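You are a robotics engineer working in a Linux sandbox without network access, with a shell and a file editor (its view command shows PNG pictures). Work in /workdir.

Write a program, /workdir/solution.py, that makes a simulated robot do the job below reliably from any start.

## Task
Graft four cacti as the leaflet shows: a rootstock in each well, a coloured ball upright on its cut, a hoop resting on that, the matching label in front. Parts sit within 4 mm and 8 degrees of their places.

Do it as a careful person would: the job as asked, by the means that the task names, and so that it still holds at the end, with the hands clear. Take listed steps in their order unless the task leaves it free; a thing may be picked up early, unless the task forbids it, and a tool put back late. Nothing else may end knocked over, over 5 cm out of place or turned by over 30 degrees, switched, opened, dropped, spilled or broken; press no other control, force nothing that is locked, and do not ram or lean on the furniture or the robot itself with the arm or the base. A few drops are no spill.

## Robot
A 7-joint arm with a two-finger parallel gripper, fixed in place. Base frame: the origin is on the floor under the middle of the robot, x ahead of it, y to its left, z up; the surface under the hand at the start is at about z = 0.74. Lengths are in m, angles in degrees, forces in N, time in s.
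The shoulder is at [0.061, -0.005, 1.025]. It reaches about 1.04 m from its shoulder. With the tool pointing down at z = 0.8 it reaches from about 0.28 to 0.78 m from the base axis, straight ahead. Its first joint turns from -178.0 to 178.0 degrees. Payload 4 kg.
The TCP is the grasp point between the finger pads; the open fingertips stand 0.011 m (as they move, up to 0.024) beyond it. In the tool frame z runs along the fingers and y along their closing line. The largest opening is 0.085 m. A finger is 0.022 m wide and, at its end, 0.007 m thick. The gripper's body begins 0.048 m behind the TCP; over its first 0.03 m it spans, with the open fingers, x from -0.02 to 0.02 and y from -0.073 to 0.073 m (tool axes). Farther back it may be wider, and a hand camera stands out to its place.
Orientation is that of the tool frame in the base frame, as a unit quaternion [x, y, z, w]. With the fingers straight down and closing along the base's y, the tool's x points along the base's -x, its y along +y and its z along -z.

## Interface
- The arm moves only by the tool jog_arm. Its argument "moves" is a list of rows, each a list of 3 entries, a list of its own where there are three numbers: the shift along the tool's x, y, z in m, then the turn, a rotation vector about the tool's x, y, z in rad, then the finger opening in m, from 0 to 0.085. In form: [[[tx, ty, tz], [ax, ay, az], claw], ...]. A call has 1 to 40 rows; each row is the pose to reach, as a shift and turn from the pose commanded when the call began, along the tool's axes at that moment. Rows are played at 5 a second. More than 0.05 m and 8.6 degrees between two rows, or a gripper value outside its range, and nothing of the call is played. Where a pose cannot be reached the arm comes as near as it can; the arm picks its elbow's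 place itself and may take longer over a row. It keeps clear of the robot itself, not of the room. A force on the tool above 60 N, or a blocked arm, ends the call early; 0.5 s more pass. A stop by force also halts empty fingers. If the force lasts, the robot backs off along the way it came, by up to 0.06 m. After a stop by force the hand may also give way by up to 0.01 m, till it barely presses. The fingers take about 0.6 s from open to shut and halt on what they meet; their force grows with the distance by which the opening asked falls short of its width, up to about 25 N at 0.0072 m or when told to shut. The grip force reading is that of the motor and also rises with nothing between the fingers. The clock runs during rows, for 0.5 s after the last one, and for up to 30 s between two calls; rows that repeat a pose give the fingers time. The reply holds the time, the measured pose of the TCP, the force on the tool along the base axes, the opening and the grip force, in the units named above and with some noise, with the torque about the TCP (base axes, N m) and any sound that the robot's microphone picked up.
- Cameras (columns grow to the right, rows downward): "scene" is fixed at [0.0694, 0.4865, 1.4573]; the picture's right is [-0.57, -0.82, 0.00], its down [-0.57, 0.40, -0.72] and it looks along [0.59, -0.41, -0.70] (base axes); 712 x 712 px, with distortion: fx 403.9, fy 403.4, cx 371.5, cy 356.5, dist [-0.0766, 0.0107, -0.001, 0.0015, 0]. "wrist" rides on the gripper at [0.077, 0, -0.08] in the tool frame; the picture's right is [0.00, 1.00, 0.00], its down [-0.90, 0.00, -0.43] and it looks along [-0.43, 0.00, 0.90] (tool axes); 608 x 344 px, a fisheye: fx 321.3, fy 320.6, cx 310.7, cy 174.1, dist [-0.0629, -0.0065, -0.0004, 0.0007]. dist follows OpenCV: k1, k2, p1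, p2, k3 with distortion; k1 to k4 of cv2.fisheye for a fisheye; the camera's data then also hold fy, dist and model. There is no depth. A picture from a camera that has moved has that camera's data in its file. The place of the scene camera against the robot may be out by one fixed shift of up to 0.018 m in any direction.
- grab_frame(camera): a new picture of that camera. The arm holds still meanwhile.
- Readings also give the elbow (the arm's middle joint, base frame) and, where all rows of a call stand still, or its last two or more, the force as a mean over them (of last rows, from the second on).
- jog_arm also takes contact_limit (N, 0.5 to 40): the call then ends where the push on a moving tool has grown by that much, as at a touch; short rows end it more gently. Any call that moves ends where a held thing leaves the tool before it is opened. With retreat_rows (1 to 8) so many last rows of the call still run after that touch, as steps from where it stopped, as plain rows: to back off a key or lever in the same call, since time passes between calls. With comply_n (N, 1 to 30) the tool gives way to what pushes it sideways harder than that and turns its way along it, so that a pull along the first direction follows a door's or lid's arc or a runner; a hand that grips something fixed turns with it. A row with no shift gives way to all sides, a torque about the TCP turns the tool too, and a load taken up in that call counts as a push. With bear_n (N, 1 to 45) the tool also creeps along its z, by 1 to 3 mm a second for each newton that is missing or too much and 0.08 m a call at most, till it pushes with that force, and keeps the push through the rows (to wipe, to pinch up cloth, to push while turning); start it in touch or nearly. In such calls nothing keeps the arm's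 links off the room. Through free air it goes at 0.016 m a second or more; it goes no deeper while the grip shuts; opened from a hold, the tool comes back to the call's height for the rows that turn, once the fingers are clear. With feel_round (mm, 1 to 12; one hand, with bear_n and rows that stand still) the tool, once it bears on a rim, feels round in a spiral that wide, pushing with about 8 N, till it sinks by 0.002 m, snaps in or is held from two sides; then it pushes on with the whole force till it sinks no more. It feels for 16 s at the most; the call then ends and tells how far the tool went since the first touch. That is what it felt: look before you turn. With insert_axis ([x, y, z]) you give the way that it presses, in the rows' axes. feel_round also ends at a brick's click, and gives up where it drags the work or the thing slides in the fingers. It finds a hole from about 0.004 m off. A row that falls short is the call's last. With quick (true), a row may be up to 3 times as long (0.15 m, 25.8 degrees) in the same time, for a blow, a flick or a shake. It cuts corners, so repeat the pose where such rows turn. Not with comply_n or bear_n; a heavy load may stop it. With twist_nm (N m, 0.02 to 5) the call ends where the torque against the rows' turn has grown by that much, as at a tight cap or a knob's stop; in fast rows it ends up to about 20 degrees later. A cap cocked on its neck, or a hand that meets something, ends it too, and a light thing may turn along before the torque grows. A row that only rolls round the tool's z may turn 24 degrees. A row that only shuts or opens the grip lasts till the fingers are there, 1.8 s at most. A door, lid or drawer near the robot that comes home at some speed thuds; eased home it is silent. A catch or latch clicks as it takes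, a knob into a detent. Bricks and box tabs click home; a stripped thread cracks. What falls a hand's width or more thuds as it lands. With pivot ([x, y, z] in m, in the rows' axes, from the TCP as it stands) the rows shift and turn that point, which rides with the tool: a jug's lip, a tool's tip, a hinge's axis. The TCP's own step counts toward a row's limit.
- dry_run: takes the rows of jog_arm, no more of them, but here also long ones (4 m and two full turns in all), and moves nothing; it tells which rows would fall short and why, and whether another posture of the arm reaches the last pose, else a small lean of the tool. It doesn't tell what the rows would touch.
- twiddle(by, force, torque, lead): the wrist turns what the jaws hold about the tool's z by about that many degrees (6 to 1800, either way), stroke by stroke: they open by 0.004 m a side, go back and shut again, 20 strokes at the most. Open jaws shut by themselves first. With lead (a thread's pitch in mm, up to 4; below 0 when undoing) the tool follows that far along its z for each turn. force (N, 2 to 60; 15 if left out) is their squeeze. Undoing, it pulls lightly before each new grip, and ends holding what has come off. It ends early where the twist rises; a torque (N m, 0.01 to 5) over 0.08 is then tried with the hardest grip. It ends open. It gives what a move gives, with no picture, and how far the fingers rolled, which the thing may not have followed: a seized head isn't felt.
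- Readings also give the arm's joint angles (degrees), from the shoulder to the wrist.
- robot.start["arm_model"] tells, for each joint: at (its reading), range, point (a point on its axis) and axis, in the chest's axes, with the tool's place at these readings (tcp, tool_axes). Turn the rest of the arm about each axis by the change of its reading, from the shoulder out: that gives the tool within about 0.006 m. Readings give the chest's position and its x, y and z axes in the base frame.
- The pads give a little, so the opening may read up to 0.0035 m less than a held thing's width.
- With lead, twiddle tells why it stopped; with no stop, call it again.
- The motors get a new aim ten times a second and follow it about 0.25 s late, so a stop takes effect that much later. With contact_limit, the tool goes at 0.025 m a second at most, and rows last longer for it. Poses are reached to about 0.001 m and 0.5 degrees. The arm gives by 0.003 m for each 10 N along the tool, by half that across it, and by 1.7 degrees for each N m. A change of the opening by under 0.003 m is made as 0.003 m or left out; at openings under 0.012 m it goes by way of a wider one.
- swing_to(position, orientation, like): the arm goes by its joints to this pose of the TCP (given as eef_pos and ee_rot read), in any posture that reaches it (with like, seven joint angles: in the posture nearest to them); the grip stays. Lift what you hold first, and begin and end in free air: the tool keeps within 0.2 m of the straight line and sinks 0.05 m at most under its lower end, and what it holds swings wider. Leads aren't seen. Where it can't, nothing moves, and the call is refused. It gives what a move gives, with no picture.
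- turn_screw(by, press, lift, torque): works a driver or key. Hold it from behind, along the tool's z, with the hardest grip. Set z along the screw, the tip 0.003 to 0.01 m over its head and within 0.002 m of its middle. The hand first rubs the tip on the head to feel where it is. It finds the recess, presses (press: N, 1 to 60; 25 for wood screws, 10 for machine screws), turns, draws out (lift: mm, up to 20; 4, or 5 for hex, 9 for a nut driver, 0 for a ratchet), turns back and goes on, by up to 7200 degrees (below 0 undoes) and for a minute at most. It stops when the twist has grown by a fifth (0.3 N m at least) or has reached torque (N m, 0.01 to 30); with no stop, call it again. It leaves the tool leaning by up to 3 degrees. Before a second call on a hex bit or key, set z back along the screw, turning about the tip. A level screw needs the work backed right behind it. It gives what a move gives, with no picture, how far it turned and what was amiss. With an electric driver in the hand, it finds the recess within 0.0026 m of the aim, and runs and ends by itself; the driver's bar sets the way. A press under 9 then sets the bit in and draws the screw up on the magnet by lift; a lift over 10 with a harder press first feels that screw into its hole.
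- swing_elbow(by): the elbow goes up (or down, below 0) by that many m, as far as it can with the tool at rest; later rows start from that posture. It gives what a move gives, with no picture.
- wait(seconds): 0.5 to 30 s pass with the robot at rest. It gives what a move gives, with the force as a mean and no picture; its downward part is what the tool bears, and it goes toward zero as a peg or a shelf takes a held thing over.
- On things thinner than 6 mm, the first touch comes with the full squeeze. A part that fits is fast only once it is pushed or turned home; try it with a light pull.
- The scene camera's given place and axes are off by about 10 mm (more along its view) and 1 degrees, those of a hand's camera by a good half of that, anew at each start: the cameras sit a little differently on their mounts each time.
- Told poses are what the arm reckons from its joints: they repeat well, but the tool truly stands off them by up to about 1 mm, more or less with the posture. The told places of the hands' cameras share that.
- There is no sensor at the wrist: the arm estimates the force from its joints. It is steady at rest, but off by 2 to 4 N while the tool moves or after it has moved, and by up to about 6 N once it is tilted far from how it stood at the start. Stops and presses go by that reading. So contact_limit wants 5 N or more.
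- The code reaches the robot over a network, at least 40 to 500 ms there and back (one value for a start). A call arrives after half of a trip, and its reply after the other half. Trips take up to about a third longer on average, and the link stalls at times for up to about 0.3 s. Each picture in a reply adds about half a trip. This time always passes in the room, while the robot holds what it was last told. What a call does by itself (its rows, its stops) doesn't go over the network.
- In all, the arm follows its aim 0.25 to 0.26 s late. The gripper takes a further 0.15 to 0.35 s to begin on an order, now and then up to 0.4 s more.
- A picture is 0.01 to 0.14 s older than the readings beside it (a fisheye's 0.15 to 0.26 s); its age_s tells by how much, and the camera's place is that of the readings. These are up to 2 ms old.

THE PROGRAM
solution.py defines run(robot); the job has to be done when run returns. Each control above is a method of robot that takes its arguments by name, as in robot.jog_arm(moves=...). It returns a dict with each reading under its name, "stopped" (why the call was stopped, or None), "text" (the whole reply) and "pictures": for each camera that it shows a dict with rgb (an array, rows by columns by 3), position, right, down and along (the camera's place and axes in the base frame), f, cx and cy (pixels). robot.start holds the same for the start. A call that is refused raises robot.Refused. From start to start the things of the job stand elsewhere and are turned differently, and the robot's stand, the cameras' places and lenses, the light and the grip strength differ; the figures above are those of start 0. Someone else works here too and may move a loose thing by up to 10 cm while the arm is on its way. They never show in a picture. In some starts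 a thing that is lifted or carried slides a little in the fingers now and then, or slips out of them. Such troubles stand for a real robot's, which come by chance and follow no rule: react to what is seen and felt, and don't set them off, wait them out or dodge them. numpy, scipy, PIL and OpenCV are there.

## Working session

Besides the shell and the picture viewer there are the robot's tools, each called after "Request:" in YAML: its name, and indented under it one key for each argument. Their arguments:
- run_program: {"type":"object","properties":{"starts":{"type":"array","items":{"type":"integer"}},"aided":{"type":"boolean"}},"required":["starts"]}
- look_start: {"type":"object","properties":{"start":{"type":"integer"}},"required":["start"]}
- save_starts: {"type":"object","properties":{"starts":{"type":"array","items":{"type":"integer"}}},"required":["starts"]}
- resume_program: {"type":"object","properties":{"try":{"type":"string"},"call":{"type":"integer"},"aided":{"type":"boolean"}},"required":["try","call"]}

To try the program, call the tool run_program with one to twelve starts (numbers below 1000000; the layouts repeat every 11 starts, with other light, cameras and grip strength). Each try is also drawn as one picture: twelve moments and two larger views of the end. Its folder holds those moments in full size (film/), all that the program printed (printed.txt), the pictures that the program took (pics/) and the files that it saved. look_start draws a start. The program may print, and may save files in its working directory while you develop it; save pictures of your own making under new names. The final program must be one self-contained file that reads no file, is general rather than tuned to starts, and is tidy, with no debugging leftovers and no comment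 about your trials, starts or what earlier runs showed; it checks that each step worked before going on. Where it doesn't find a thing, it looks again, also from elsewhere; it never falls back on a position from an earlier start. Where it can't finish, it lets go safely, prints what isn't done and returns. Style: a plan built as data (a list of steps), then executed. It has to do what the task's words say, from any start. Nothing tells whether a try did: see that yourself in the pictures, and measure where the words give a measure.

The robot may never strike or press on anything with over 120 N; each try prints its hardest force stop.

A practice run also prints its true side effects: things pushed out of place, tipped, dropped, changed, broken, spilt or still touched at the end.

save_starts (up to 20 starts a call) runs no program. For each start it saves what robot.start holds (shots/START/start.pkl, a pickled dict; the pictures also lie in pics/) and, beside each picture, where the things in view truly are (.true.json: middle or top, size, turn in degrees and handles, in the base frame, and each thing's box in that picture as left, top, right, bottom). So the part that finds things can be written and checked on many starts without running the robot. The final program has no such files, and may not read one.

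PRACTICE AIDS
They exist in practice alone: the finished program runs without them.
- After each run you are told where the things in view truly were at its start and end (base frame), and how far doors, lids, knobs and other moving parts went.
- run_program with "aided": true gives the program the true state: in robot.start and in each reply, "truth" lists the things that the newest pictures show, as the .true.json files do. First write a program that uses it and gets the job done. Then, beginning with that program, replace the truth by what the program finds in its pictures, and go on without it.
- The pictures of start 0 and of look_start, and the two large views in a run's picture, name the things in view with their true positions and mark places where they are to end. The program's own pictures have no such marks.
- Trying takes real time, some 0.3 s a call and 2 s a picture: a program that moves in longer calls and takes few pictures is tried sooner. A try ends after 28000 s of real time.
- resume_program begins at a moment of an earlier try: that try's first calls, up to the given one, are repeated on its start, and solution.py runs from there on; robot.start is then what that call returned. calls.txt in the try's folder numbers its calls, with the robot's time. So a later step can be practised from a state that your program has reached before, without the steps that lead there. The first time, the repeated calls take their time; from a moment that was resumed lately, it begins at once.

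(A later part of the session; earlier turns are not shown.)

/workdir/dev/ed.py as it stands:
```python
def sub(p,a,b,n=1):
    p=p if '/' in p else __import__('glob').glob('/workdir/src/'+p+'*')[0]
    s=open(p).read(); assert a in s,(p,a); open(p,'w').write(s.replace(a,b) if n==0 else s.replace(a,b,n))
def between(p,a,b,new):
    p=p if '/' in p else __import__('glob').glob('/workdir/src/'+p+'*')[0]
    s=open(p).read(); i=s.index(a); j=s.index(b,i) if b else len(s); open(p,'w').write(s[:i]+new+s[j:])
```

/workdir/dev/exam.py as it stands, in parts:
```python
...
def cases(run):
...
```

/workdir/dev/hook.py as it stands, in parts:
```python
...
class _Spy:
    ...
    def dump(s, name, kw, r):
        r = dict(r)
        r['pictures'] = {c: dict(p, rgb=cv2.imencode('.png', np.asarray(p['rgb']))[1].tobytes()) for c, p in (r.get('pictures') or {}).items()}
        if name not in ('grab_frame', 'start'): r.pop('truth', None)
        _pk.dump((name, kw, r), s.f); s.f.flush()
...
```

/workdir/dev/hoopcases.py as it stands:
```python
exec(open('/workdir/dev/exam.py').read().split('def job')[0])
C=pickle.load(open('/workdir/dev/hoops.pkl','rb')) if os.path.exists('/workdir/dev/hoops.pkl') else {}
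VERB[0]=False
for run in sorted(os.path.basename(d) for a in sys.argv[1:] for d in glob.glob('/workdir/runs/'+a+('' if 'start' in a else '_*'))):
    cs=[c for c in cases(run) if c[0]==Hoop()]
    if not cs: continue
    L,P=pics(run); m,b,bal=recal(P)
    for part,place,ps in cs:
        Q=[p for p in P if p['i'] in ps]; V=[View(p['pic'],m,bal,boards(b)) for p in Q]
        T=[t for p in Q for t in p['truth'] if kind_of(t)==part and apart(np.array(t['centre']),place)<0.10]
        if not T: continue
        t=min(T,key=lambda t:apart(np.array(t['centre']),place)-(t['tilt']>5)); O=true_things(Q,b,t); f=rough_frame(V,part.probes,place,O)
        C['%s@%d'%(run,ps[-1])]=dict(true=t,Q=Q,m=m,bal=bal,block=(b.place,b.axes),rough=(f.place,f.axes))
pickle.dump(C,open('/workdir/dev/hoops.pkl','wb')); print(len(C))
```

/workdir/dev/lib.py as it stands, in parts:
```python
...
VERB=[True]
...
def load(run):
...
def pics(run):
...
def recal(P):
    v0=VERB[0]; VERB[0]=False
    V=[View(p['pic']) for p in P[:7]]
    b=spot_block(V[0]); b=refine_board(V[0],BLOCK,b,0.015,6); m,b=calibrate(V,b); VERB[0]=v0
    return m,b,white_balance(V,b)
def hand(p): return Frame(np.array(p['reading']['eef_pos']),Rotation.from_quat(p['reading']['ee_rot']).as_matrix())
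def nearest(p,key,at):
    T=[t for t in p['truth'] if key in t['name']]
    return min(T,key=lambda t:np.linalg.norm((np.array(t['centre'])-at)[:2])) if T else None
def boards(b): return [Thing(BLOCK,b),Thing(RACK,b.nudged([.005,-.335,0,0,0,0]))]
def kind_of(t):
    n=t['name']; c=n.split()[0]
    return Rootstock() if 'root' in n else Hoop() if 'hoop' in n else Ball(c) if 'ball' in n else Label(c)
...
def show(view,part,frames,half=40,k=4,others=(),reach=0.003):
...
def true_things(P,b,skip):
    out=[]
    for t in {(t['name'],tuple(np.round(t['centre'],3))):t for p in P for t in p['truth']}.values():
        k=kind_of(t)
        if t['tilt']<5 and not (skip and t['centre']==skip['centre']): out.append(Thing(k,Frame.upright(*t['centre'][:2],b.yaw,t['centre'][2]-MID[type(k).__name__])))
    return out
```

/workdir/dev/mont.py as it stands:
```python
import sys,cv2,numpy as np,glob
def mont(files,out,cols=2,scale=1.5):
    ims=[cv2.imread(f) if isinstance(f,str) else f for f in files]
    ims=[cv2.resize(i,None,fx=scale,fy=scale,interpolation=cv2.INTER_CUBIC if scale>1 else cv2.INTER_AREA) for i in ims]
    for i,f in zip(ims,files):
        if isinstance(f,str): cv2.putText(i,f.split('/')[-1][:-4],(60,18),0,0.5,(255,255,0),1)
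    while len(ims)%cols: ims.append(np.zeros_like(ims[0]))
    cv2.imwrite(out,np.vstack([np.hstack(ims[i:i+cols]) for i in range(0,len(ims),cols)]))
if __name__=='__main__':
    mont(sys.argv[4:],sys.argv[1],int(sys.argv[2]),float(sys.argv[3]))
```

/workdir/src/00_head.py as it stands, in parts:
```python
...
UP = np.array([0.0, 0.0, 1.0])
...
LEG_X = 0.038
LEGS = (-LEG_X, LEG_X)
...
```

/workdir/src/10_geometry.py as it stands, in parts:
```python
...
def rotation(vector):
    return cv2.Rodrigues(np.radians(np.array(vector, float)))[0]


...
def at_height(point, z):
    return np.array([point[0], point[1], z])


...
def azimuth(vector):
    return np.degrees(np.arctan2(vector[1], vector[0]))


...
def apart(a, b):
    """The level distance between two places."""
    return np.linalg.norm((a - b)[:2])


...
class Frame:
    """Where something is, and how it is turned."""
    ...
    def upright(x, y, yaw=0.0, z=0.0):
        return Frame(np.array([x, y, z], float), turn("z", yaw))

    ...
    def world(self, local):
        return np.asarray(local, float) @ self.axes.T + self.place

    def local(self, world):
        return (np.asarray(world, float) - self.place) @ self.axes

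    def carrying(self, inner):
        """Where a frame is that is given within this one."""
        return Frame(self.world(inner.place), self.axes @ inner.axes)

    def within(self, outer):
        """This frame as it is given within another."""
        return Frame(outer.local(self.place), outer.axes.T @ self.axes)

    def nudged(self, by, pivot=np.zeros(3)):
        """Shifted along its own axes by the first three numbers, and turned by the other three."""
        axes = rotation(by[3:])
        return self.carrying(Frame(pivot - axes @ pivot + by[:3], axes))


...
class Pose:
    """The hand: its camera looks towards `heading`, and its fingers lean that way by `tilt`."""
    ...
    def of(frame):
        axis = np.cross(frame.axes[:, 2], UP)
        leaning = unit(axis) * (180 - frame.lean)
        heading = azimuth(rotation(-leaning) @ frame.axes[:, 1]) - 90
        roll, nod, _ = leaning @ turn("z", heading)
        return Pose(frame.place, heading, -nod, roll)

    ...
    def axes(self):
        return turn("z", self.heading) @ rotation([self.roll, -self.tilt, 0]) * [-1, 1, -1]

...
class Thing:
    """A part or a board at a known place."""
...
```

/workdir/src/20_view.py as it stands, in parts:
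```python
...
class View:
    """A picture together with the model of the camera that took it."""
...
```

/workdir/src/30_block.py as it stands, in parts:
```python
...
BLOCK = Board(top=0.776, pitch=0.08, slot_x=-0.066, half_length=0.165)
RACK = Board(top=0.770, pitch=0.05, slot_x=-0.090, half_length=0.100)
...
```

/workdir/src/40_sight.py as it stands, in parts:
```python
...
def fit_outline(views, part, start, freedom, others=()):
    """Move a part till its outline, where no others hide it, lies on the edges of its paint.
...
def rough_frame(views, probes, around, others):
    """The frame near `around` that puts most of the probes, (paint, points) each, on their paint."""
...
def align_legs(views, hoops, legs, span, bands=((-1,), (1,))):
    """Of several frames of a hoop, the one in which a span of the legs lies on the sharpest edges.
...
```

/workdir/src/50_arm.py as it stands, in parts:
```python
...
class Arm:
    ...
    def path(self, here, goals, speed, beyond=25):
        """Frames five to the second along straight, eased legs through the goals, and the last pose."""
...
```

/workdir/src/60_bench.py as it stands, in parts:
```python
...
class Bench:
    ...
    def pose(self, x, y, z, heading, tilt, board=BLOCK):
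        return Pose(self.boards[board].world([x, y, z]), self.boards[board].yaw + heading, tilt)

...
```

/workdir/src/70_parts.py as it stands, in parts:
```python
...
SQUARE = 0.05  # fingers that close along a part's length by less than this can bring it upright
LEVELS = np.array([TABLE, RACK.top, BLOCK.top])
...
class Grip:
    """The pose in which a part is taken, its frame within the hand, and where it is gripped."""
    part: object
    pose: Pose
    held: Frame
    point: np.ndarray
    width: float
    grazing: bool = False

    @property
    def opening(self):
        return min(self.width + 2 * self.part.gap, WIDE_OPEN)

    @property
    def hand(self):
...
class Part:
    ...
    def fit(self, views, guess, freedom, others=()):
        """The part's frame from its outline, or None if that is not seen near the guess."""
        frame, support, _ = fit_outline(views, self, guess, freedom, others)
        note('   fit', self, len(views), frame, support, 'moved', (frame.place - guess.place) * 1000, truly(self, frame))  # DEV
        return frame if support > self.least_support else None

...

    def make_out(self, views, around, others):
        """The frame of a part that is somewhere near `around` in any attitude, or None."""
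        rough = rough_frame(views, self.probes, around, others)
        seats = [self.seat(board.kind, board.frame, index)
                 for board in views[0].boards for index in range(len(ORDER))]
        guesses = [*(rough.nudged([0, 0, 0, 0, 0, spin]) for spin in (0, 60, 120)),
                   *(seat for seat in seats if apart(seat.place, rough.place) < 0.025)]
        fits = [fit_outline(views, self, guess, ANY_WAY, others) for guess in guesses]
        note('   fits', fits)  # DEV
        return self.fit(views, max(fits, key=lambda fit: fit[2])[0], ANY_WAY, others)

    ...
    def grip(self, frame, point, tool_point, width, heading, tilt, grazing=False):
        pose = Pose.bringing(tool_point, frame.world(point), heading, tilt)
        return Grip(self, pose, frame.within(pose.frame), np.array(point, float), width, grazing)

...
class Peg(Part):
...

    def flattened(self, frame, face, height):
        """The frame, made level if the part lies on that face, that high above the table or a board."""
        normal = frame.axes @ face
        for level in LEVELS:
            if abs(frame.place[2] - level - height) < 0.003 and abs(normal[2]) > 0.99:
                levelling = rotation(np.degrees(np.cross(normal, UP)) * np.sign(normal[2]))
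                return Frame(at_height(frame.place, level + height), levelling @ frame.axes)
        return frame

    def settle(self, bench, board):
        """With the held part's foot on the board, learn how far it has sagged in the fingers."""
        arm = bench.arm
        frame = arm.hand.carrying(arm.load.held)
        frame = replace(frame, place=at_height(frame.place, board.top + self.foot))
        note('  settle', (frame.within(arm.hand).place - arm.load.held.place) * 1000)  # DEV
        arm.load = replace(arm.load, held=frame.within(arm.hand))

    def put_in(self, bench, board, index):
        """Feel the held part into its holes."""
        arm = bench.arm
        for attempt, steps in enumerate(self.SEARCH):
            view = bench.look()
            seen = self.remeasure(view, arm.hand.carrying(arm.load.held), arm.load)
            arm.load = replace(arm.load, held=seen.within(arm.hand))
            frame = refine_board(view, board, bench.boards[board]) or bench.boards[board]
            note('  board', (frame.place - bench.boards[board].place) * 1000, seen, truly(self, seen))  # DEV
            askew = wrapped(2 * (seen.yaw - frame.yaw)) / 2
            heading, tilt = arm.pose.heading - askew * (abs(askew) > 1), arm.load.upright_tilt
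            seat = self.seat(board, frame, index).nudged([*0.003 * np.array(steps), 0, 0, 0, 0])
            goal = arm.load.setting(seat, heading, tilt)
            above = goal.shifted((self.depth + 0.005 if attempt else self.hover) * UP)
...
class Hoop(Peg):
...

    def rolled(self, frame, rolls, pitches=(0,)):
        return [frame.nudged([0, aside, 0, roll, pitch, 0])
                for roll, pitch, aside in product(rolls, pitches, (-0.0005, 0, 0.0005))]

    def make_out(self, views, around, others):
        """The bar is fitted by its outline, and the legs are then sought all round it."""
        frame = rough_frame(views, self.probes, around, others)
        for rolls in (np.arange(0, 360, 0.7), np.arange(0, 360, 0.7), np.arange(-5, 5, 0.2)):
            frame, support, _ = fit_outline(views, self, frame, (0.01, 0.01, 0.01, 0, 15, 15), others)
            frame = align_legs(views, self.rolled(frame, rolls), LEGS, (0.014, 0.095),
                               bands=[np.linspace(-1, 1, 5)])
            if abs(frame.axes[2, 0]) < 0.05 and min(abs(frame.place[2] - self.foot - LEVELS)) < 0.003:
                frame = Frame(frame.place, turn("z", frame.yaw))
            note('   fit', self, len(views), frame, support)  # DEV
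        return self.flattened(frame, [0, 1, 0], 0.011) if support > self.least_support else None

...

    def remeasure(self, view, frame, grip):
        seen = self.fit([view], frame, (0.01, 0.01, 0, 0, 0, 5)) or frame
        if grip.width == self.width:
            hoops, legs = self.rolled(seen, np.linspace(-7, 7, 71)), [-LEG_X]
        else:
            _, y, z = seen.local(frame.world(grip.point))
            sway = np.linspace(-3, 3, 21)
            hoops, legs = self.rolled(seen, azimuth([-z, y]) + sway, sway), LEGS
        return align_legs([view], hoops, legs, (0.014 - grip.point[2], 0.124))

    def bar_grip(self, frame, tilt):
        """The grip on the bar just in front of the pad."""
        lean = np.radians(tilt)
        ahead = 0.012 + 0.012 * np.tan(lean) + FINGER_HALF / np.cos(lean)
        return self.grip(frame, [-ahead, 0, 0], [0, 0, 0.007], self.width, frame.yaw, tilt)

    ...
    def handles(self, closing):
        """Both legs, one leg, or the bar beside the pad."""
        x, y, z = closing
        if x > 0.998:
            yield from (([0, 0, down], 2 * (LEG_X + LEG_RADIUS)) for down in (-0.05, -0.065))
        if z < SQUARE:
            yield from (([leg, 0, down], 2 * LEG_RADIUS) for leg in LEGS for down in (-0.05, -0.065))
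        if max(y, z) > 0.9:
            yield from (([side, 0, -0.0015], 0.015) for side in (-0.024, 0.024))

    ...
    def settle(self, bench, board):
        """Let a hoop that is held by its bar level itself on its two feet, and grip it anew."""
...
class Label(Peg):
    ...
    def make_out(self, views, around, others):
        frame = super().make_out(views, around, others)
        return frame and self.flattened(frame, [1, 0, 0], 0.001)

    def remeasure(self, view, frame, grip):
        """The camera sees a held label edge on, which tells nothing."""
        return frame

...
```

```bash
cd /workdir && export OMP_NUM_THREADS=1; cat > dev/legtest.py <<'E'
exec(open('/workdir/dev/lib.py').read())
VERB[0]=False
C=pickle.load(open('/workdir/dev/legs.pkl','rb')); H=Hoop(); ims=[]; R=[]
for c in C:
    p=c['p']; v=View(p['pic'],*c['cal'],[Thing(BLOCK,Frame(*c['b'])),Thing(RACK,Frame(*c['rack']))]); held=Frame(*c['held']); prior=hand(p).carrying(held)
    if c['tilt']>0 or abs(held.axes[1,0])<.5: continue
    t=min([t for t in p['truth'] if 'hoop' in t['name']],key=lambda t:np.linalg.norm(t['centre']-prior.world([0,0,-.062])))
    if np.linalg.norm(t['centre']-prior.world([0,0,-.062]))>0.03: continue
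    s=np.sign(held.axes[2,1])
    err=lambda f:np.round((f.local(t['centre'])-[0,0,-.062])*1000,1)[1]*s
    f,sup,_=fit_outline([v],H,prior,(0.01,0.01,0.005,0,0,5))
    fr,sup2,_=fit_outline([v],H,prior,(0.01,0.01,0.005,5,0,5))
    gz=held.local([0,0,0.012])[2]
    _,y,z=f.local(prior.world([0,0,gz])); a=azimuth([-z,y]); fg=f.nudged([0,0,0,a,0,0])
    fg2=fit_outline([v],H,fg,(0.004,0.004,0.004,0,0,3))[0]
    g=align_legs([v],H.rolled(fg2,np.linspace(-3,3,31)),LEGS,(0.014,0.124))
    g2=align_legs([v],H.rolled(fg2,np.linspace(-3,3,31)),LEGS,(0.014-gz,0.124))
    g3=align_legs([v],H.rolled(fg2,np.linspace(-3,3,31)),LEGS,(0.014,0.124),[np.linspace(-1,1,5)])
    R.append([err(k) for k in (prior,f,fr,fg,g,g2,g3)])
    print(c['run'],p['i'],c['n'],'w%.0f'%(c['w']*1000),'gz %.3f'%gz,'tilt',t['tilt'],np.array(R[-1]),'%.2f'%sup2)
print(np.mean(np.minimum(np.abs(R),4),0),np.mean(np.abs(R)<1.3,0))
E
python3 dev/legtest.py
```

```text
021_start103 531 0 w4 gz -0.064 tilt 1 [ 7.  -1.  -1.2  6.6  4.4  2.5  4.5] 0.82
021_start103 538 1 w4 gz -0.064 tilt 0 [6.9 1.5 5.5 6.6 3.9 3.9 3.9] 0.68
021_start104 338 0 w4 gz -0.049 tilt 2 [-2.3 -3.4  0.2 -2.  -1.3 -4.9 -2.2] 0.67
021_start104 345 1 w4 gz -0.049 tilt 3 [-2.  -2.7  1.1 -1.8 -3.9 -3.9 -3. ] 0.63
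022_start103 856 0 w80 gz -0.056 tilt 1 [ 1.1  1.   0.7  1.1  0.5 -0.   1.8] 1.00
022_start103 863 1 w80 gz -0.056 tilt 1 [ 1.   0.9  0.7  1.   0.3 -0.   1.8] 1.00
022_start103 1089 0 w80 gz -0.056 tilt 2 [ 2.5  1.5  0.2  2.6 -0.2 -0.5  1.6] 0.88
022_start103 1096 1 w80 gz -0.056 tilt 3 [3.3 2.3 1.5 3.4 0.7 0.1 2.6] 0.95
022_start106 638 0 w80 gz -0.071 tilt 1 [ 0.6 -0.  -0.1  0.5 -0.3 -0.6 -0.3] 0.82
022_start106 645 1 w80 gz -0.071 tilt 1 [ 0.7  0.3  0.   0.6 -0.2 -0.5  0.1] 0.82
023_start103 268 0 w4 gz -0.064 tilt 0 [ 0.9 -0.  -0.1  0.9  0.6 -0.4  1.5] 0.80
023_start106 483 0 w4 gz -0.064 tilt 0 [-0.1 -0.8 -4.4 -0.1  1.8  1.6  2.1] 0.73
023_start106 490 1 w4 gz -0.064 tilt 2 [ 0.5 -0.6 -2.   0.4  4.1  1.6  2.4] 0.82
023_start106 494 2 w4 gz -0.064 tilt 2 [-0.2 -1.7 -2.7 -0.2  3.4  0.5  0.8] 0.80
023_start106 498 3 w4 gz -0.064 tilt 3 [  0.2  -1.2 -10.7   0.2   1.1  -0.2   3.5] 0.87
023_start106 614 0 w4 gz -0.064 tilt 0 [-0.8 -0.9 -1.2 -0.8  0.4 -1.7 -0.1] 0.75
023_start106 621 1 w4 gz -0.064 tilt 2 [-1.3 -1.  -1.  -1.3  0.5  0.3 -0.2] 0.77
023_start106 625 2 w4 gz -0.064 tilt 2 [-1.2 -1.  -0.1 -1.2  0.4  0.2  0.4] 0.80
023_start106 629 3 w4 gz -0.064 tilt 1 [-1.2 -1.2 -1.1 -1.2  0.4  0.1 -0.1] 0.83
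023_start111 286 0 w4 gz -0.064 tilt 0 [-0.3 -0.4  0.4 -0.3 -0.  -0.8  1.7] 0.79
023_start111 376 0 w4 gz -0.064 tilt 0 [-0.3 -0.3  0.  -0.3 -0.3 -0.6  1.2] 0.76
023_start111 383 1 w4 gz -0.064 tilt 12 [1.1 0.6 2.2 1.  0.9 0.6 3.3] 0.75
023_start111 387 2 w4 gz -0.064 tilt 1 [1.  0.4 0.8 1.  2.7 0.4 2.4] 0.91
023_start111 391 3 w4 gz -0.064 tilt 1 [0.8 0.2 0.3 0.8 0.8 0.3 2.1] 0.93
023_start111 498 0 w4 gz -0.064 tilt 0 [ 0.4  0.1  0.4  0.3  3.8 -3.4  2.1] 0.73
024_start113 377 0 w80 gz -0.071 tilt 1 [0.  0.2 0.2 0.1 0.2 0.2 0.4] 0.90
024_start113 384 1 w80 gz -0.071 tilt 1 [-0.2  0.2  0.3 -0.   0.5 -0.1  2.8] 0.93
024_start113 388 2 w80 gz -0.071 tilt 0 [-0.   0.1  0.1  0.   0.3 -0.9  0.5] 0.93
024_start113 392 3 w80 gz -0.071 tilt 3 [-0.3  0.1  0.3 -0.2 -0.6 -0.6  0.7] 0.95
024_start113 463 0 w4 gz -0.050 tilt 6 [-2.4 -7.1 -3.5 -1.  -1.   0.3  0.1] 1.00
024_start113 470 1 w4 gz -0.050 tilt 0 [-2.3 -5.6 -2.6 -1.3 -0.2  0.   0. ] 1.00
024_start113 474 2 w4 gz -0.050 tilt 3 [-2.2 -5.8 -3.3 -1.1 -1.4 -1.4 -1.6] 1.00
024_start113 478 3 w4 gz -0.050 tilt 1 [-2.2 -5.8 -3.1 -1.1 -1.4 -1.2 -1. ] 1.00
024_start113 738 0 w80 gz -0.071 tilt 2 [ 0.9  0.7 -0.5  0.9 -0.3 -0.3 -0.6] 0.85
024_start113 745 1 w80 gz -0.071 tilt 1 [ 1.3  1.2  0.1  1.2  0.2 -0.4  1.5] 0.87
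024_start113 749 2 w80 gz -0.071 tilt 3 [ 0.6  0.6  0.1  0.6 -1.  -1.3  1.6] 0.90
024_start113 753 3 w80 gz -0.071 tilt 1 [ 1.1  0.8  0.1  1.  -0.7 -0.9  1.1] 0.88
[1.2243 1.2135 1.1946 1.0676 1.1946 0.9811 1.5432] [0.6757 0.7297 0.7027 0.7838 0.7027 0.7297 0.4324]
```

```bash
cd /workdir && export OMP_NUM_THREADS=1; python3 - <<'E'
exec(open('dev/ed.py').read())
sub('70','''    """The pose in which a part is taken, its frame within the hand, and where it is gripped."""
    part: object
    pose: Pose
    held: Frame
    point: np.ndarray
''','''    """The pose in which a part is taken, its frame in the hand, and the points of both that meet."""
    part: object
    pose: Pose
    held: Frame
    point: np.ndarray
    tool_point: np.ndarray
''')
sub('70',"return Grip(self, pose, frame.within(pose.frame), np.array(point, float), width, grazing)","return Grip(self, pose, frame.within(pose.frame), point, tool_point, width, grazing)")
between('70','    def rolled(','    def make_out(self, views, around, others):\n        """The bar','''    def rolled(self, frame, rolls):
        return [frame.nudged([0, aside, 0, roll, 0, 0]) for roll in rolls for aside in (-0.0005, 0, 0.0005)]

''')
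between('70','    def remeasure(self, view, frame, grip):\n        seen','    def bar_grip','''    def remeasure(self, view, hand, grip):
        """Between the pads a hoop can roll about its bar, or swing about the place of a leg grip."""
        frame = hand.carrying(grip.held)
        if grip.width == self.width:
            seen = self.fit([view], frame, (0.01, 0.01, 0, 0, 0, 5)) or frame
            rolls, legs = np.linspace(-7, 7, 71), [-LEG_X]
        else:
            rolling, pitching, _ = abs(grip.held.axes[1])
            seen = self.fit([view], frame, (0.01, 0.01, 0.005, 0, 5 * pitching, 5)) or frame
            _, y, z = seen.local(hand.world(grip.tool_point))
            rolls = rolling * (azimuth([-z, y]) + np.linspace(-3, 3, 31))
            legs = [x for x in LEGS if x != grip.point[0]]
        return align_legs([view], self.rolled(seen, rolls), legs, (0.014 - grip.point[2] / 2, 0.124))

''')
sub('70','''    def remeasure(self, view, frame, grip):
        """The camera sees a held label edge on, which tells nothing."""
        return frame''','''    def remeasure(self, view, hand, grip):
        """The camera sees a held label edge on, which tells nothing."""
        return hand.carrying(grip.held)''')
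sub('70',"self.remeasure(view, arm.hand.carrying(arm.load.held), arm.load)","self.remeasure(view, arm.hand, arm.load)")
E
cat > dev/legtest.py <<'E'
exec(open('/workdir/dev/lib.py').read())
VERB[0]=False
C=pickle.load(open('/workdir/dev/legs.pkl','rb')); H=Hoop(); ims=[]; R=[]
for c in C:
    p=c['p']; v=View(p['pic'],*c['cal'],[Thing(BLOCK,Frame(*c['b'])),Thing(RACK,Frame(*c['rack']))]); held=Frame(*c['held']); prior=hand(p).carrying(held)
    if c['tilt']>0: continue
    t=min([t for t in p['truth'] if 'hoop' in t['name']],key=lambda t:np.linalg.norm(t['centre']-prior.world([0,0,-.062])))
    if np.linalg.norm(t['centre']-prior.world([0,0,-.062]))>0.03: continue
    err=lambda f:np.round((f.local(t['centre'])-[0,0,-.062])*1000,1)
    q=held.local([0,0,0.015]); pt=[0 if c['w']>.01 else LEG_X*np.sign(q[0]),0,-.05 if q[2]>-.06 else -.065]
    f=H.remeasure(v,hand(p),Grip(H,None,held,pt,held.world(pt),c['w'])); R.append(err(f))
    print(c['run'][:3],p['i'],c['n'],'w%.0f'%(c['w']*1000),'tilt',t['tilt'],'%.1f'%f.lean,R[-1],end=' | ' if len(R)%3 else '\n')
print(np.mean(np.minimum(np.abs(R),4),0),np.mean(np.abs(R)<1.3,0))
E
python3 dev/legtest.py; cat dev/heldtest.py
```

```text
021 531 0 w4 tilt 1 6.3 [ 0.8 -5.5  0.8] | 021 538 1 w4 tilt 0 0.8 [-3.8 -3.  -0.7] | 021 338 0 w4 tilt 2 1.7 [-0.7  4.5  0.1]
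021 345 1 w4 tilt 3 1.5 [-0.1  4.   0.3] | 022 856 0 w80 tilt 1 0.9 [ 0.  -0.5  0.9] | 022 863 1 w80 tilt 1 1.1 [ 0.5 -0.3  1.1]
022 1089 0 w80 tilt 2 1.7 [-0.1 -0.   0.7] | 022 1096 1 w80 tilt 3 1.7 [ 0.1 -0.3  1.4] | 022 638 0 w80 tilt 1 0.9 [ 0.1  0.4 -0.2]
022 645 1 w80 tilt 1 0.6 [0.4 0.1 0.4] | 023 268 0 w4 tilt 0 0.3 [ 0.9 -0.5  0.4] | 023 483 0 w4 tilt 0 1.2 [ 0.4 -0.9 -0.4]
023 490 1 w4 tilt 2 0.8 [ 0.3 -1.  -0.1] | 023 494 2 w4 tilt 2 0.8 [ 0.3 -0.3  0.2] | 023 498 3 w4 tilt 3 2.4 [ 0.6 -0.6 -0.2]
023 614 0 w4 tilt 0 0.8 [ 0.4  1.9 -0.3] | 023 621 1 w4 tilt 2 3.1 [ 0.2  2.3 -0.1] | 023 625 2 w4 tilt 2 1.6 [-0.5 -0.1 -0.1]
023 629 3 w4 tilt 1 0.6 [ 0.3 -0.3 -0.4] | 023 286 0 w4 tilt 0 0.2 [-0.5  1.1  0.1] | 023 376 0 w4 tilt 0 0.3 [0.  0.3 0.3]
023 383 1 w4 tilt 12 12.0 [ 0.2 -1.  -0.6] | 023 387 2 w4 tilt 1 1.5 [ 0.5 -0.4  0.4] | 023 391 3 w4 tilt 1 0.9 [-0.  -0.1  0.6]
023 498 0 w4 tilt 0 0.5 [0.3 0.1 0.5] | 024 377 0 w80 tilt 1 0.7 [ 0.8 -0.1  0.4] | 024 384 1 w80 tilt 1 0.2 [1.2 0.1 0.5]
024 388 2 w80 tilt 0 0.7 [ 0.3 -0.1  0.6] | 024 392 3 w80 tilt 3 3.5 [0.8 0.6 0.3] | 024 463 0 w4 tilt 6 5.8 [0.9 0.8 0.8]
024 470 1 w4 tilt 0 0.7 [1.2 0.3 0.4] | 024 474 2 w4 tilt 3 1.8 [0.6 1.1 0.3] | 024 478 3 w4 tilt 1 0.4 [1.6 1.  0.4]
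024 552 0 w4 tilt 1 0.2 [-0.3  1.3  0.2] | 024 559 1 w4 tilt 2 1.1 [ 0.4  2.2 -0.1] | 024 563 2 w4 tilt 5 3.5 [0.3 1.5 0.4]
024 567 3 w4 tilt 3 3.2 [7.6 1.9 0.2] | 024 738 0 w80 tilt 2 1.4 [ 0.7  0.3 -0.3] | 024 745 1 w80 tilt 1 0.5 [ 0.5 -0.2  0.2]
024 749 2 w80 tilt 3 3.8 [1.2 1.  0.7] | 024 753 3 w80 tilt 1 0.3 [0.6 0.6 0. ] | [0.6683 0.9902 0.4171] [0.9268 0.7561 0.9756]
exec(open('/workdir/dev/hooptest.py').read().split('def job')[0])
import re
def job(run):
    global align_legs
    cv2.setNumThreads(1); L,P=pics(run); m,b,bal=recal(P); out=[]
    for n in re.findall(r'pic (\d+)\]\n   fit hoop 1 .*\n  board',open('/workdir/runs/%s/out.txt'%run).read()):
        p=[p for p in P if p['i']==int(n)][0]; h=hand(p); pose=Pose.of(h)
        if not .01<p['reading']['opening']<.02: continue
        g=Hoop().bar_grip(Frame.upright(0,0),pose.tilt); f=h.carrying(g.held); v=View(p['pic'],m,bal,boards(b)); t=nearest(p,'hoop',f.place); r=[t['tilt']]
        for mode in (0,1):
            align_legs=make(mode); s=Hoop().remeasure(v,f,g); r+=[s.local(t['centre'])[1]*1000, f.local(s.world([0,0,-.13]))[1]*1000]
        out.append(r)
    return out
import multiprocessing as mp
runs=sorted(os.path.basename(d) for a in sys.argv[1:] for d in glob.glob('/workdir/runs/'+a+('' if 'start' in a else '_*')))
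with mp.Pool(2) as pool: R=np.array(sum(pool.map(job,runs),[]))
print(len(R),R.mean(0),R.std(0)); d=R[:,2]-R[:,4]; print(d.std()); print(R[np.argsort(-abs(d))[:8]].round(1))
```

```bash
cd /workdir && export OMP_NUM_THREADS=1; cat > dev/heldtest.py <<'E'
exec(open('/workdir/dev/lib.py').read()); VERB[0]=False
import re
def job(run):
    cv2.setNumThreads(1); L,P=pics(run); m,b,bal=recal(P); out=[]
    for n in re.findall(r'pic (\d+)\]\n   fit hoop 1 .*\n  board',open('/workdir/runs/%s/out.txt'%run).read()):
        p=[p for p in P if p['i']==int(n)][0]; h=hand(p); pose=Pose.of(h)
        if not .01<p['reading']['opening']<.02: continue
        g=Hoop().bar_grip(Frame.upright(0,0),pose.tilt); f=h.carrying(g.held); v=View(p['pic'],m,bal,boards(b)); t=nearest(p,'hoop',f.place); r=[int(n),t['tilt']]
        s=Hoop().remeasure(v,h,g); r+=list((s.local(t['centre'])-[0,0,-.062])*1000)
        s,sup,_=fit_outline([v],Hoop(),f,(.01,.01,.01,0,5,5)); s=align_legs([v],Hoop().rolled(s,np.linspace(-7,7,71)),[-LEG_X],(.014,.124)); r+=[sup,s.lean]+list((s.local(t['centre'])-[0,0,-.062])*1000)
        out.append(r)
    return out
import multiprocessing as mp
runs=sorted(os.path.basename(d) for a in sys.argv[1:] for d in glob.glob('/workdir/runs/'+a+('' if 'start' in a else '_*')))
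with mp.Pool(2) as pool: R=np.array(sum(pool.map(job,runs),[]))
print(len(R),np.median(R,0),R.std(0),sep='\n'); print(R[np.argsort(-np.linalg.norm(R[:,2:5],axis=1))[:8]].round(1)); print(R[np.argsort(-np.linalg.norm(R[:,7:10],axis=1))[:6]].round(1))
E
python3 dev/heldtest.py 020 021 022 023 024; cat dev/seats.py
```

```text
91
[378.       0.       0.1792  -0.4271  -0.2093   0.85     2.5532   2.3056  -0.2617   1.2873]
[242.5065   3.0426   3.9481   0.9846   3.0974   0.1036   2.2484   3.0439   0.629    2.332 ]
[[318.    3.   23.4  -2.   -3.2   0.8   2.6   1.9   0.3   0.1]
 [374.   11.  -14.9  -0.1  -8.    0.8  11.6   3.2  -0.2   0.1]
 [402.   10.   -8.1   1.5  -7.6   0.5   0.3  -8.6   1.5  -7.5]
 [386.   10.   -6.7   1.3  -8.4   0.5   0.2  -8.8   1.4  -7.4]
 [366.    9.   -6.1   1.3  -8.4   0.5   1.   -8.8   1.2  -7.9]
 [370.    9.   -6.    1.3  -8.1   0.8   9.5   2.7   0.4  -0.5]
 [406.    9.   -5.3   1.3  -8.5   0.8   9.5   2.6  -0.2  -0.5]
 [346.    2.   -7.9  -0.1  -5.8   0.8   2.7   3.2   0.4  -0.4]]
[[366.    9.   -6.1   1.3  -8.4   0.5   1.   -8.8   1.2  -7.9]
 [386.   10.   -6.7   1.3  -8.4   0.5   0.2  -8.8   1.4  -7.4]
 [402.   10.   -8.1   1.5  -7.6   0.5   0.3  -8.6   1.5  -7.5]
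 [394.    9.   -4.9   2.   -8.2   0.5   0.6  -7.6   1.7  -7. ]
 [378.    9.   -4.9   1.4  -8.3   0.5   0.6  -7.4   1.2  -6.7]
 [362.    1.    1.9   0.   -0.1   0.7   4.4   6.9   0.2   2.8]]
# statistics of sits() on logged BLOCK_LOOKS / RACK_LOOK pictures
exec(open('/workdir/dev/lib.py').read()); VERB[0]=False
import collections
def at(p,fr,st):
    h=hand(p); q=fr.local(h.place); return np.linalg.norm(q-st[:3])<0.012 and abs(np.degrees(np.arccos(-h.axes[2,2]))-abs(st[4]))<2.5
def there(ps,part,seat):
    mid=seat.world([0,0,MID[type(part).__name__]]); best=None
    for p in ps:
        for t in p['truth'] or []:
            if kind_of(t)==part and np.linalg.norm(np.array(t['centre'])-mid)<0.02: best=(np.array(t['centre'])-mid,t['tilt'])
    return best
def stats(run,every=1):
    L,P=pics(run); m,b,bal=recal(P); B=boards(b); rows=[]
    bl=[k for k in range(7,len(P)-1) if at(P[k],b,BLOCK_LOOKS[0]) and at(P[k+1],b,BLOCK_LOOKS[1])]
    for k in bl[::-1][::every]:
        V=[View(p['pic'],m,bal,B) for p in P[k:k+2]]
        for s in PLAN:
            seat=s.part.seat(BLOCK,b,s.well); sh=max(s.part.shows(v,seat) for v in V); t=there(P[k:k+2],s.part,seat)
            f,sup=fit_outline(V,s.part,seat,SEATED,[Thing(o.part,o.part.seat(BLOCK,b,o.well)) for o in PLAN[PLAN.index(s)+1:] if there(P[k:k+2],o.part,o.part.seat(BLOCK,b,o.well))]) if sh>0.1 or t else (seat,0)
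            rows.append((run,P[k]['i'],'B',str(s.part),s.well,t,sh,sup,seat.local(f.place)))
    for p in [p for p in P[7:] if at(p,B[1].frame,RACK_LOOK)][::every]:
        v=View(p['pic'],m,bal,B); r=refine_board(v,RACK,B[1].frame,least=4) or B[1].frame
        for part in [Hoop(),*map(Label,ORDER)]:
            for i in range(4):
                seat=part.seat(RACK,r,i); sh=part.shows(v,seat); t=there([p],part,seat)
                f,sup=fit_outline([v],part,seat,SEATED) if sh>0.1 or t else (seat,0)
                rows.append((run,p['i'],'R',str(part),i,t,sh,sup,seat.local(f.place)))
    return rows
def report(rows):
    G=collections.defaultdict(list)
    for r in rows: G[r[2],r[3].split()[-1],r[5] is not None].append(r)
    for k in sorted(G):
        R=G[k]; sh=np.array([r[6] for r in R]); su=np.array([r[7] for r in R]); d=np.array([r[8]-(r[5][0]*[0,0,1] if r[5] else 0) for r in R])*1000
        if k[2]: print(k,len(R),'shows %.2f/%.2f sup %.2f/%.2f'%(sh.min(),np.median(sh),su.min(),np.median(su)),'d min',d.min(0).round(1),'max',d.max(0).round(1), R[sh.argmin()][:5], R[su.argmin()][:5])
        else: print(k,len(R),'shows max %.2f sup max %.2f'%(sh.max(),su.max()),R[sh.argmax()][:5])
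if __name__=='__main__':
    runs=sorted(os.path.basename(d) for a in sys.argv[2:] for d in glob.glob('/workdir/runs/'+a+('' if 'start' in a else '_*')))
    import multiprocessing as mp
    with mp.Pool(2) as pool: rows=sum(pool.starmap(stats,[(r,int(sys.argv[1])) for r in runs]),[])
    pickle.dump(rows,open('/tmp/seats.pkl','wb')); report(rows)
```

```bash
cd /workdir && export OMP_NUM_THREADS=1; time python3 dev/exams.py hoop 1 021 022 023 024
```

```text
77
cases
9
bad
022_start103@393 hoop tilt 0 ['0/11.2']
022_start103@557 hoop tilt 2 ['20/22.6']
022_start103@601 hoop tilt 0 ['none']
022_start103@631 hoop tilt 86 ['90/3.2']
023_start109@333 hoop tilt 90 ['83/121.8']
023_start109@366 hoop tilt 90 ['84/121.3']
023_start111@233 hoop tilt 9 ['12/4.7']
024_start113@453 hoop tilt 86 ['90/3.2']
024_start113@691 hoop tilt 96 ['90/5.1']
real	1m44.434s
user	3m23.353s
sys	0m1.143s
```

```bash
cd /workdir && export OMP_NUM_THREADS=1; python3 dev/exam.py @333 023_start109; cp v/m1.png v/m2.png; python3 dev/exam.py @691 024_start113; python3 -c "
import cv2,numpy as np
cv2.imwrite('v/m1.png',np.vstack([cv2.imread('v/m2.png'),cv2.imread('v/m1.png')]))"; grep -n "examined" runs/023_start109/out.txt | cut -c1-200
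```

```text
   fit hoop 5 F(0.5374 -0.1785 0.8136 y8.7 l69.0) 0.2222222222222222
   fit hoop 5 F(0.5465 -0.1810 0.8120 y8.8 l76.6) 0.3467741935483871
   fit hoop 5 F(0.5634 -0.1782 0.8080 y8.9 l79.8) 0.525
023_start109@333 hoop sup 0.71 lean 80 | true at [-0.001 -0.072  0.807] tilt 90 err [  22.1 -118.8   10. ]
   fit hoop 4 F(0.7115 -0.6013 0.7484 y70.0 l87.3) 0.5275229357798165
   fit hoop 4 F(0.7161 -0.5922 0.7495 y71.0 l95.6) 0.9471153846153846
   fit hoop 4 F(0.7158 -0.5919 0.7496 y70.8 l95.6) 0.9516908212560387
024_start113@691 hoop sup 0.87 lean 90 | true at [ 0.158 -0.428  0.756] tilt 96 err [0.8 0.7 5. ]
93:  examined rootstock [0.758 0.08  0.785] F(0.7574 0.0800 0.7841 y60.5 l1.7) TRUE-est [0.6 0.  0.9] yaw -84.0 tilt 0
320:  examined hoop [ 0.561 -0.175  0.77 ] F(0.5425 -0.1805 0.7929 y-158.4 l89.3) TRUE-est [ 0.6 -0.9 -0.1] yaw 21.0 tilt 90
357:  examined hoop [ 0.552 -0.166  0.77 ] F(0.5648 -0.1744 0.8091 y8.6 l88.0) TRUE-est [ 0.2 -1.3  0.1] yaw 8.0 tilt 90
393:  examined hoop [ 0.597 -0.16   0.77 ] F(0.5730 -0.1665 0.7919 y0.7 l67.5) TRUE-est [-0.9 -5.3 18.9] yaw 1.0 tilt 90
407:  examined pink ball [ 0.558 -0.241  0.77 ] F(0.5546 -0.2393 0.7904 y79.8 l51.5) TRUE-est [0.5 0.4 0.3] yaw 121.0 tilt 52
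447:  examined pink ball [ 0.391 -0.153  0.751] F(0.3920 -0.1520 0.7545 y73.6 l53.0) TRUE-est [ 0.9  0.3 -0.7] yaw 122.0 tilt 52
487:  examined pink ball [ 0.39  -0.153  0.751] F(0.3904 -0.1527 0.7515 y175.1 l1.3) TRUE-est [ 0.6 -0.4 -0.5] yaw 130.0 tilt 0
```

View /workdir/v/m1.png

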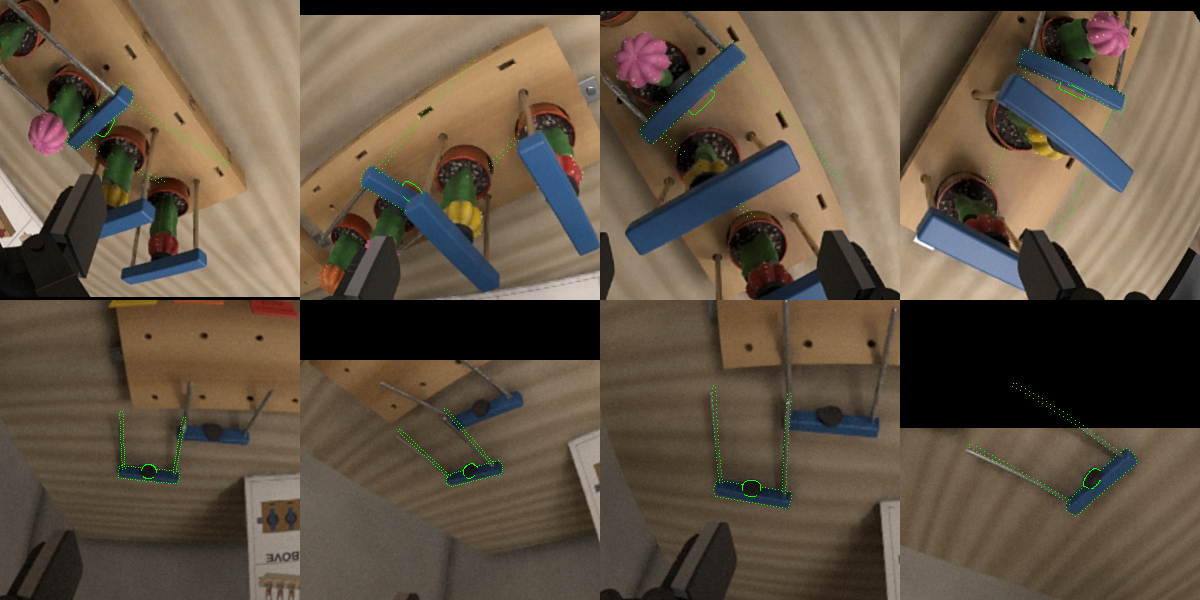

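```bash
cd /workdir && export OMP_NUM_THREADS=1; python3 - <<'E'
exec(open('dev/ed.py').read())
between('70','    def flattened(','    def settle(self, bench, board):\n        """With','')
sub('70',"return self.flattened(frame, [0, 1, 0], 0.011) if support","return frame if support")
sub('70','''        frame = super().make_out(views, around, others)
        return frame and self.flattened(frame, [1, 0, 0], 0.001)
''','''        """A label that seems to lie nearly flat on the table or a board does so exactly."""
        frame = super().make_out(views, around, others)
        for level in LEVELS + 0.001:
            if frame and abs(frame.place[2] - level) < 0.003 and abs(frame.axes[2, 0]) > 0.99:
                normal = frame.axes[:, 0] * np.sign(frame.axes[2, 0])
                levelling = rotation(np.degrees(np.cross(normal, UP)))
                return Frame(at_height(frame.place, level), levelling @ frame.axes)
        return frame
''')
sub('70',"if x > 0.998:","if x > 0.995 and z < SQUARE:")
E
cat > dev/tmp.py <<'E'
exec(open('/workdir/dev/exam.py').read().split('def job')[0])
def job(run):
    cv2.setNumThreads(1); VERB[0]=False; out={}
    cs=[c for c in cases(run) if c[0]==Hoop()]
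    if not cs: return out
    L,P=pics(run); m,b,bal=recal(P)
    for part,place,ps in cs:
        Q=[p for p in P if p['i'] in ps]
        T=[t for p in Q for t in p['truth'] if kind_of(t)==part and apart(np.array(t['centre']),place)<0.10]
        if not T: continue
        t=min(T,key=lambda t:apart(np.array(t['centre']),place)-(t['tilt']>5))
        if any(np.linalg.norm(np.subtract(c['true']['centre'],t['centre']))<.003 for c in out.values()): continue
        out['%s@%d'%(run,ps[-1])]=dict(true=t,Q=Q,m=m,bal=bal,block=(b.place,b.axes),place=place)
    return out
import multiprocessing as mp
runs=sorted(os.path.basename(d) for d in glob.glob('/workdir/runs/0*') if 19<=int(os.path.basename(d)[:3]))
with mp.Pool(2) as pool: C={k:v for d in pool.map(job,runs,1) for k,v in d.items()}
pickle.dump(C,open('/workdir/dev/hoops.pkl','wb')); print(len(C))
E
cp dev/tmp.py dev/hoopcases.py; python3 dev/hoopcases.py
cat > dev/hooptest.py <<'E'
exec(open('/workdir/dev/lib.py').read()); VERB[0]=False
C=pickle.load(open('/workdir/dev/hoops.pkl','rb'))
def job(key):
    cv2.setNumThreads(1); c=C[key]; b=Frame(*c['block']); V=[View(p['pic'],c['m'],c['bal'],boards(b)) for p in c['Q']]; O=true_things(c['Q'],b,c['true']); out=[]; dice=np.random.default_rng(1)
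    for k in range(int(sys.argv[1])):
        f=Hoop().make_out(V,c['place']+dice.normal(0,.003,3),O)
        out.append(min(np.linalg.norm(np.array(t['centre'])-f.world([0,0,-.062])) for p in c['Q'] for t in p['truth'] if 'hoop' in t['name'])*1000 if f else 99)
    return key,c['true']['tilt'],np.round(out,1)
import multiprocessing as mp
with mp.Pool(2) as pool: R=pool.map(job,[k for k in C if len(sys.argv)<3 or any(a in k for a in sys.argv[2:])],1)
for r in R:
    if max(r[2])>2.5: print(*r)
E=np.array([r[2] for r in R]); print(np.median(E),np.mean(E>2.5),np.mean(E>5))
E
time python3 dev/hooptest.py 2
```

```text
81
021_start103@356 90 [3.6 3.6]
021_start103@390 90 [3.7 3.6]
021_start103@457 90 [4.2 4.3]
021_start103@521 90 [2.6 2.7]
022_start103@538 2 [1.3 5.1]
022_start103@557 2 [22.5 22.5]
022_start108@805 2 [3.9 3.8]
023_start109@333 90 [36.8 35.7]
023_start109@366 90 [ 2.5 38.7]
023_start111@233 9 [4.7 4.6]
1.3 0.1111111111111111 0.037037037037037035
real	2m52.893s
user	5m36.794s
sys	0m3.598s
```

```bash
cd /workdir && export OMP_NUM_THREADS=1; cat > dev/tmp.py <<'E'
exec(open('/workdir/dev/lib.py').read())
C=pickle.load(open('/workdir/dev/hoops.pkl','rb')); ims=[]
for key in sys.argv[1:]:
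    c=C[key]; b=Frame(*c['block']); V=[View(p['pic'],c['m'],c['bal'],boards(b)) for p in c['Q']]; O=true_things(c['Q'],b,c['true'])
    r=rough_frame(V,Hoop().probes,c['place'],O); print(key,r,c['true']); f=Hoop().make_out(V,c['place'],O)
    ims+=[show(v,Hoop(),[f or r,r],100,2,O) for v in V[:4]]
mont(ims,'v/m1.png',4,1)
E
python3 dev/tmp.py 023_start109@333 021_start103@356 022_start103@557
```

```text
023_start109@333 F(0.5328 -0.1806 0.8151 y12.5 l51.4) {'name': 'grafting hoop', 'centre': [0.574, -0.237, 0.807], 'size': [0.092, 0.022, 0.136], 'yaw': 8.0, 'tilt': 90, 'foot_top_z': [0.787, 0.827]}
   fit hoop 5 F(0.5374 -0.1785 0.8136 y8.7 l69.0) 0.2222222222222222
   fit hoop 5 F(0.5465 -0.1810 0.8120 y8.8 l76.6) 0.3467741935483871
   fit hoop 5 F(0.5634 -0.1782 0.8080 y8.9 l79.8) 0.525
021_start103@356 F(0.7295 -0.2071 0.7526 y69.1 l66.8) {'name': 'grafting hoop', 'centre': [0.79, -0.228, 0.751], 'size': [0.092, 0.022, 0.136], 'yaw': -110.0, 'tilt': 90, 'foot_top_z': [0.737, 0.765]}
   fit hoop 5 F(0.7310 -0.2067 0.7528 y69.9 l91.5) 0.7854545454545454
   fit hoop 5 F(0.7317 -0.2070 0.7508 y69.5 l93.1) 0.846441947565543
   fit hoop 5 F(0.7317 -0.2071 0.7512 y69.5 l93.1) 0.849624060150376
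022_start103@557 F(0.6639 -0.3983 0.8700 y8.4 l167.3) {'name': 'grafting hoop', 'centre': [0.664, -0.396, 0.812], 'size': [0.092, 0.022, 0.136], 'yaw': 7.0, 'tilt': 2, 'foot_top_z': [0.744, 0.88]}
   fit hoop 5 F(0.6645 -0.3982 0.8708 y7.4 l0.0) 0.7131474103585658
   fit hoop 5 F(0.6645 -0.3973 0.8730 y7.2 l19.1) 0.7679180887372014
   fit hoop 5 F(0.6644 -0.3976 0.8730 y7.5 l19.5) 0.613013698630137
```

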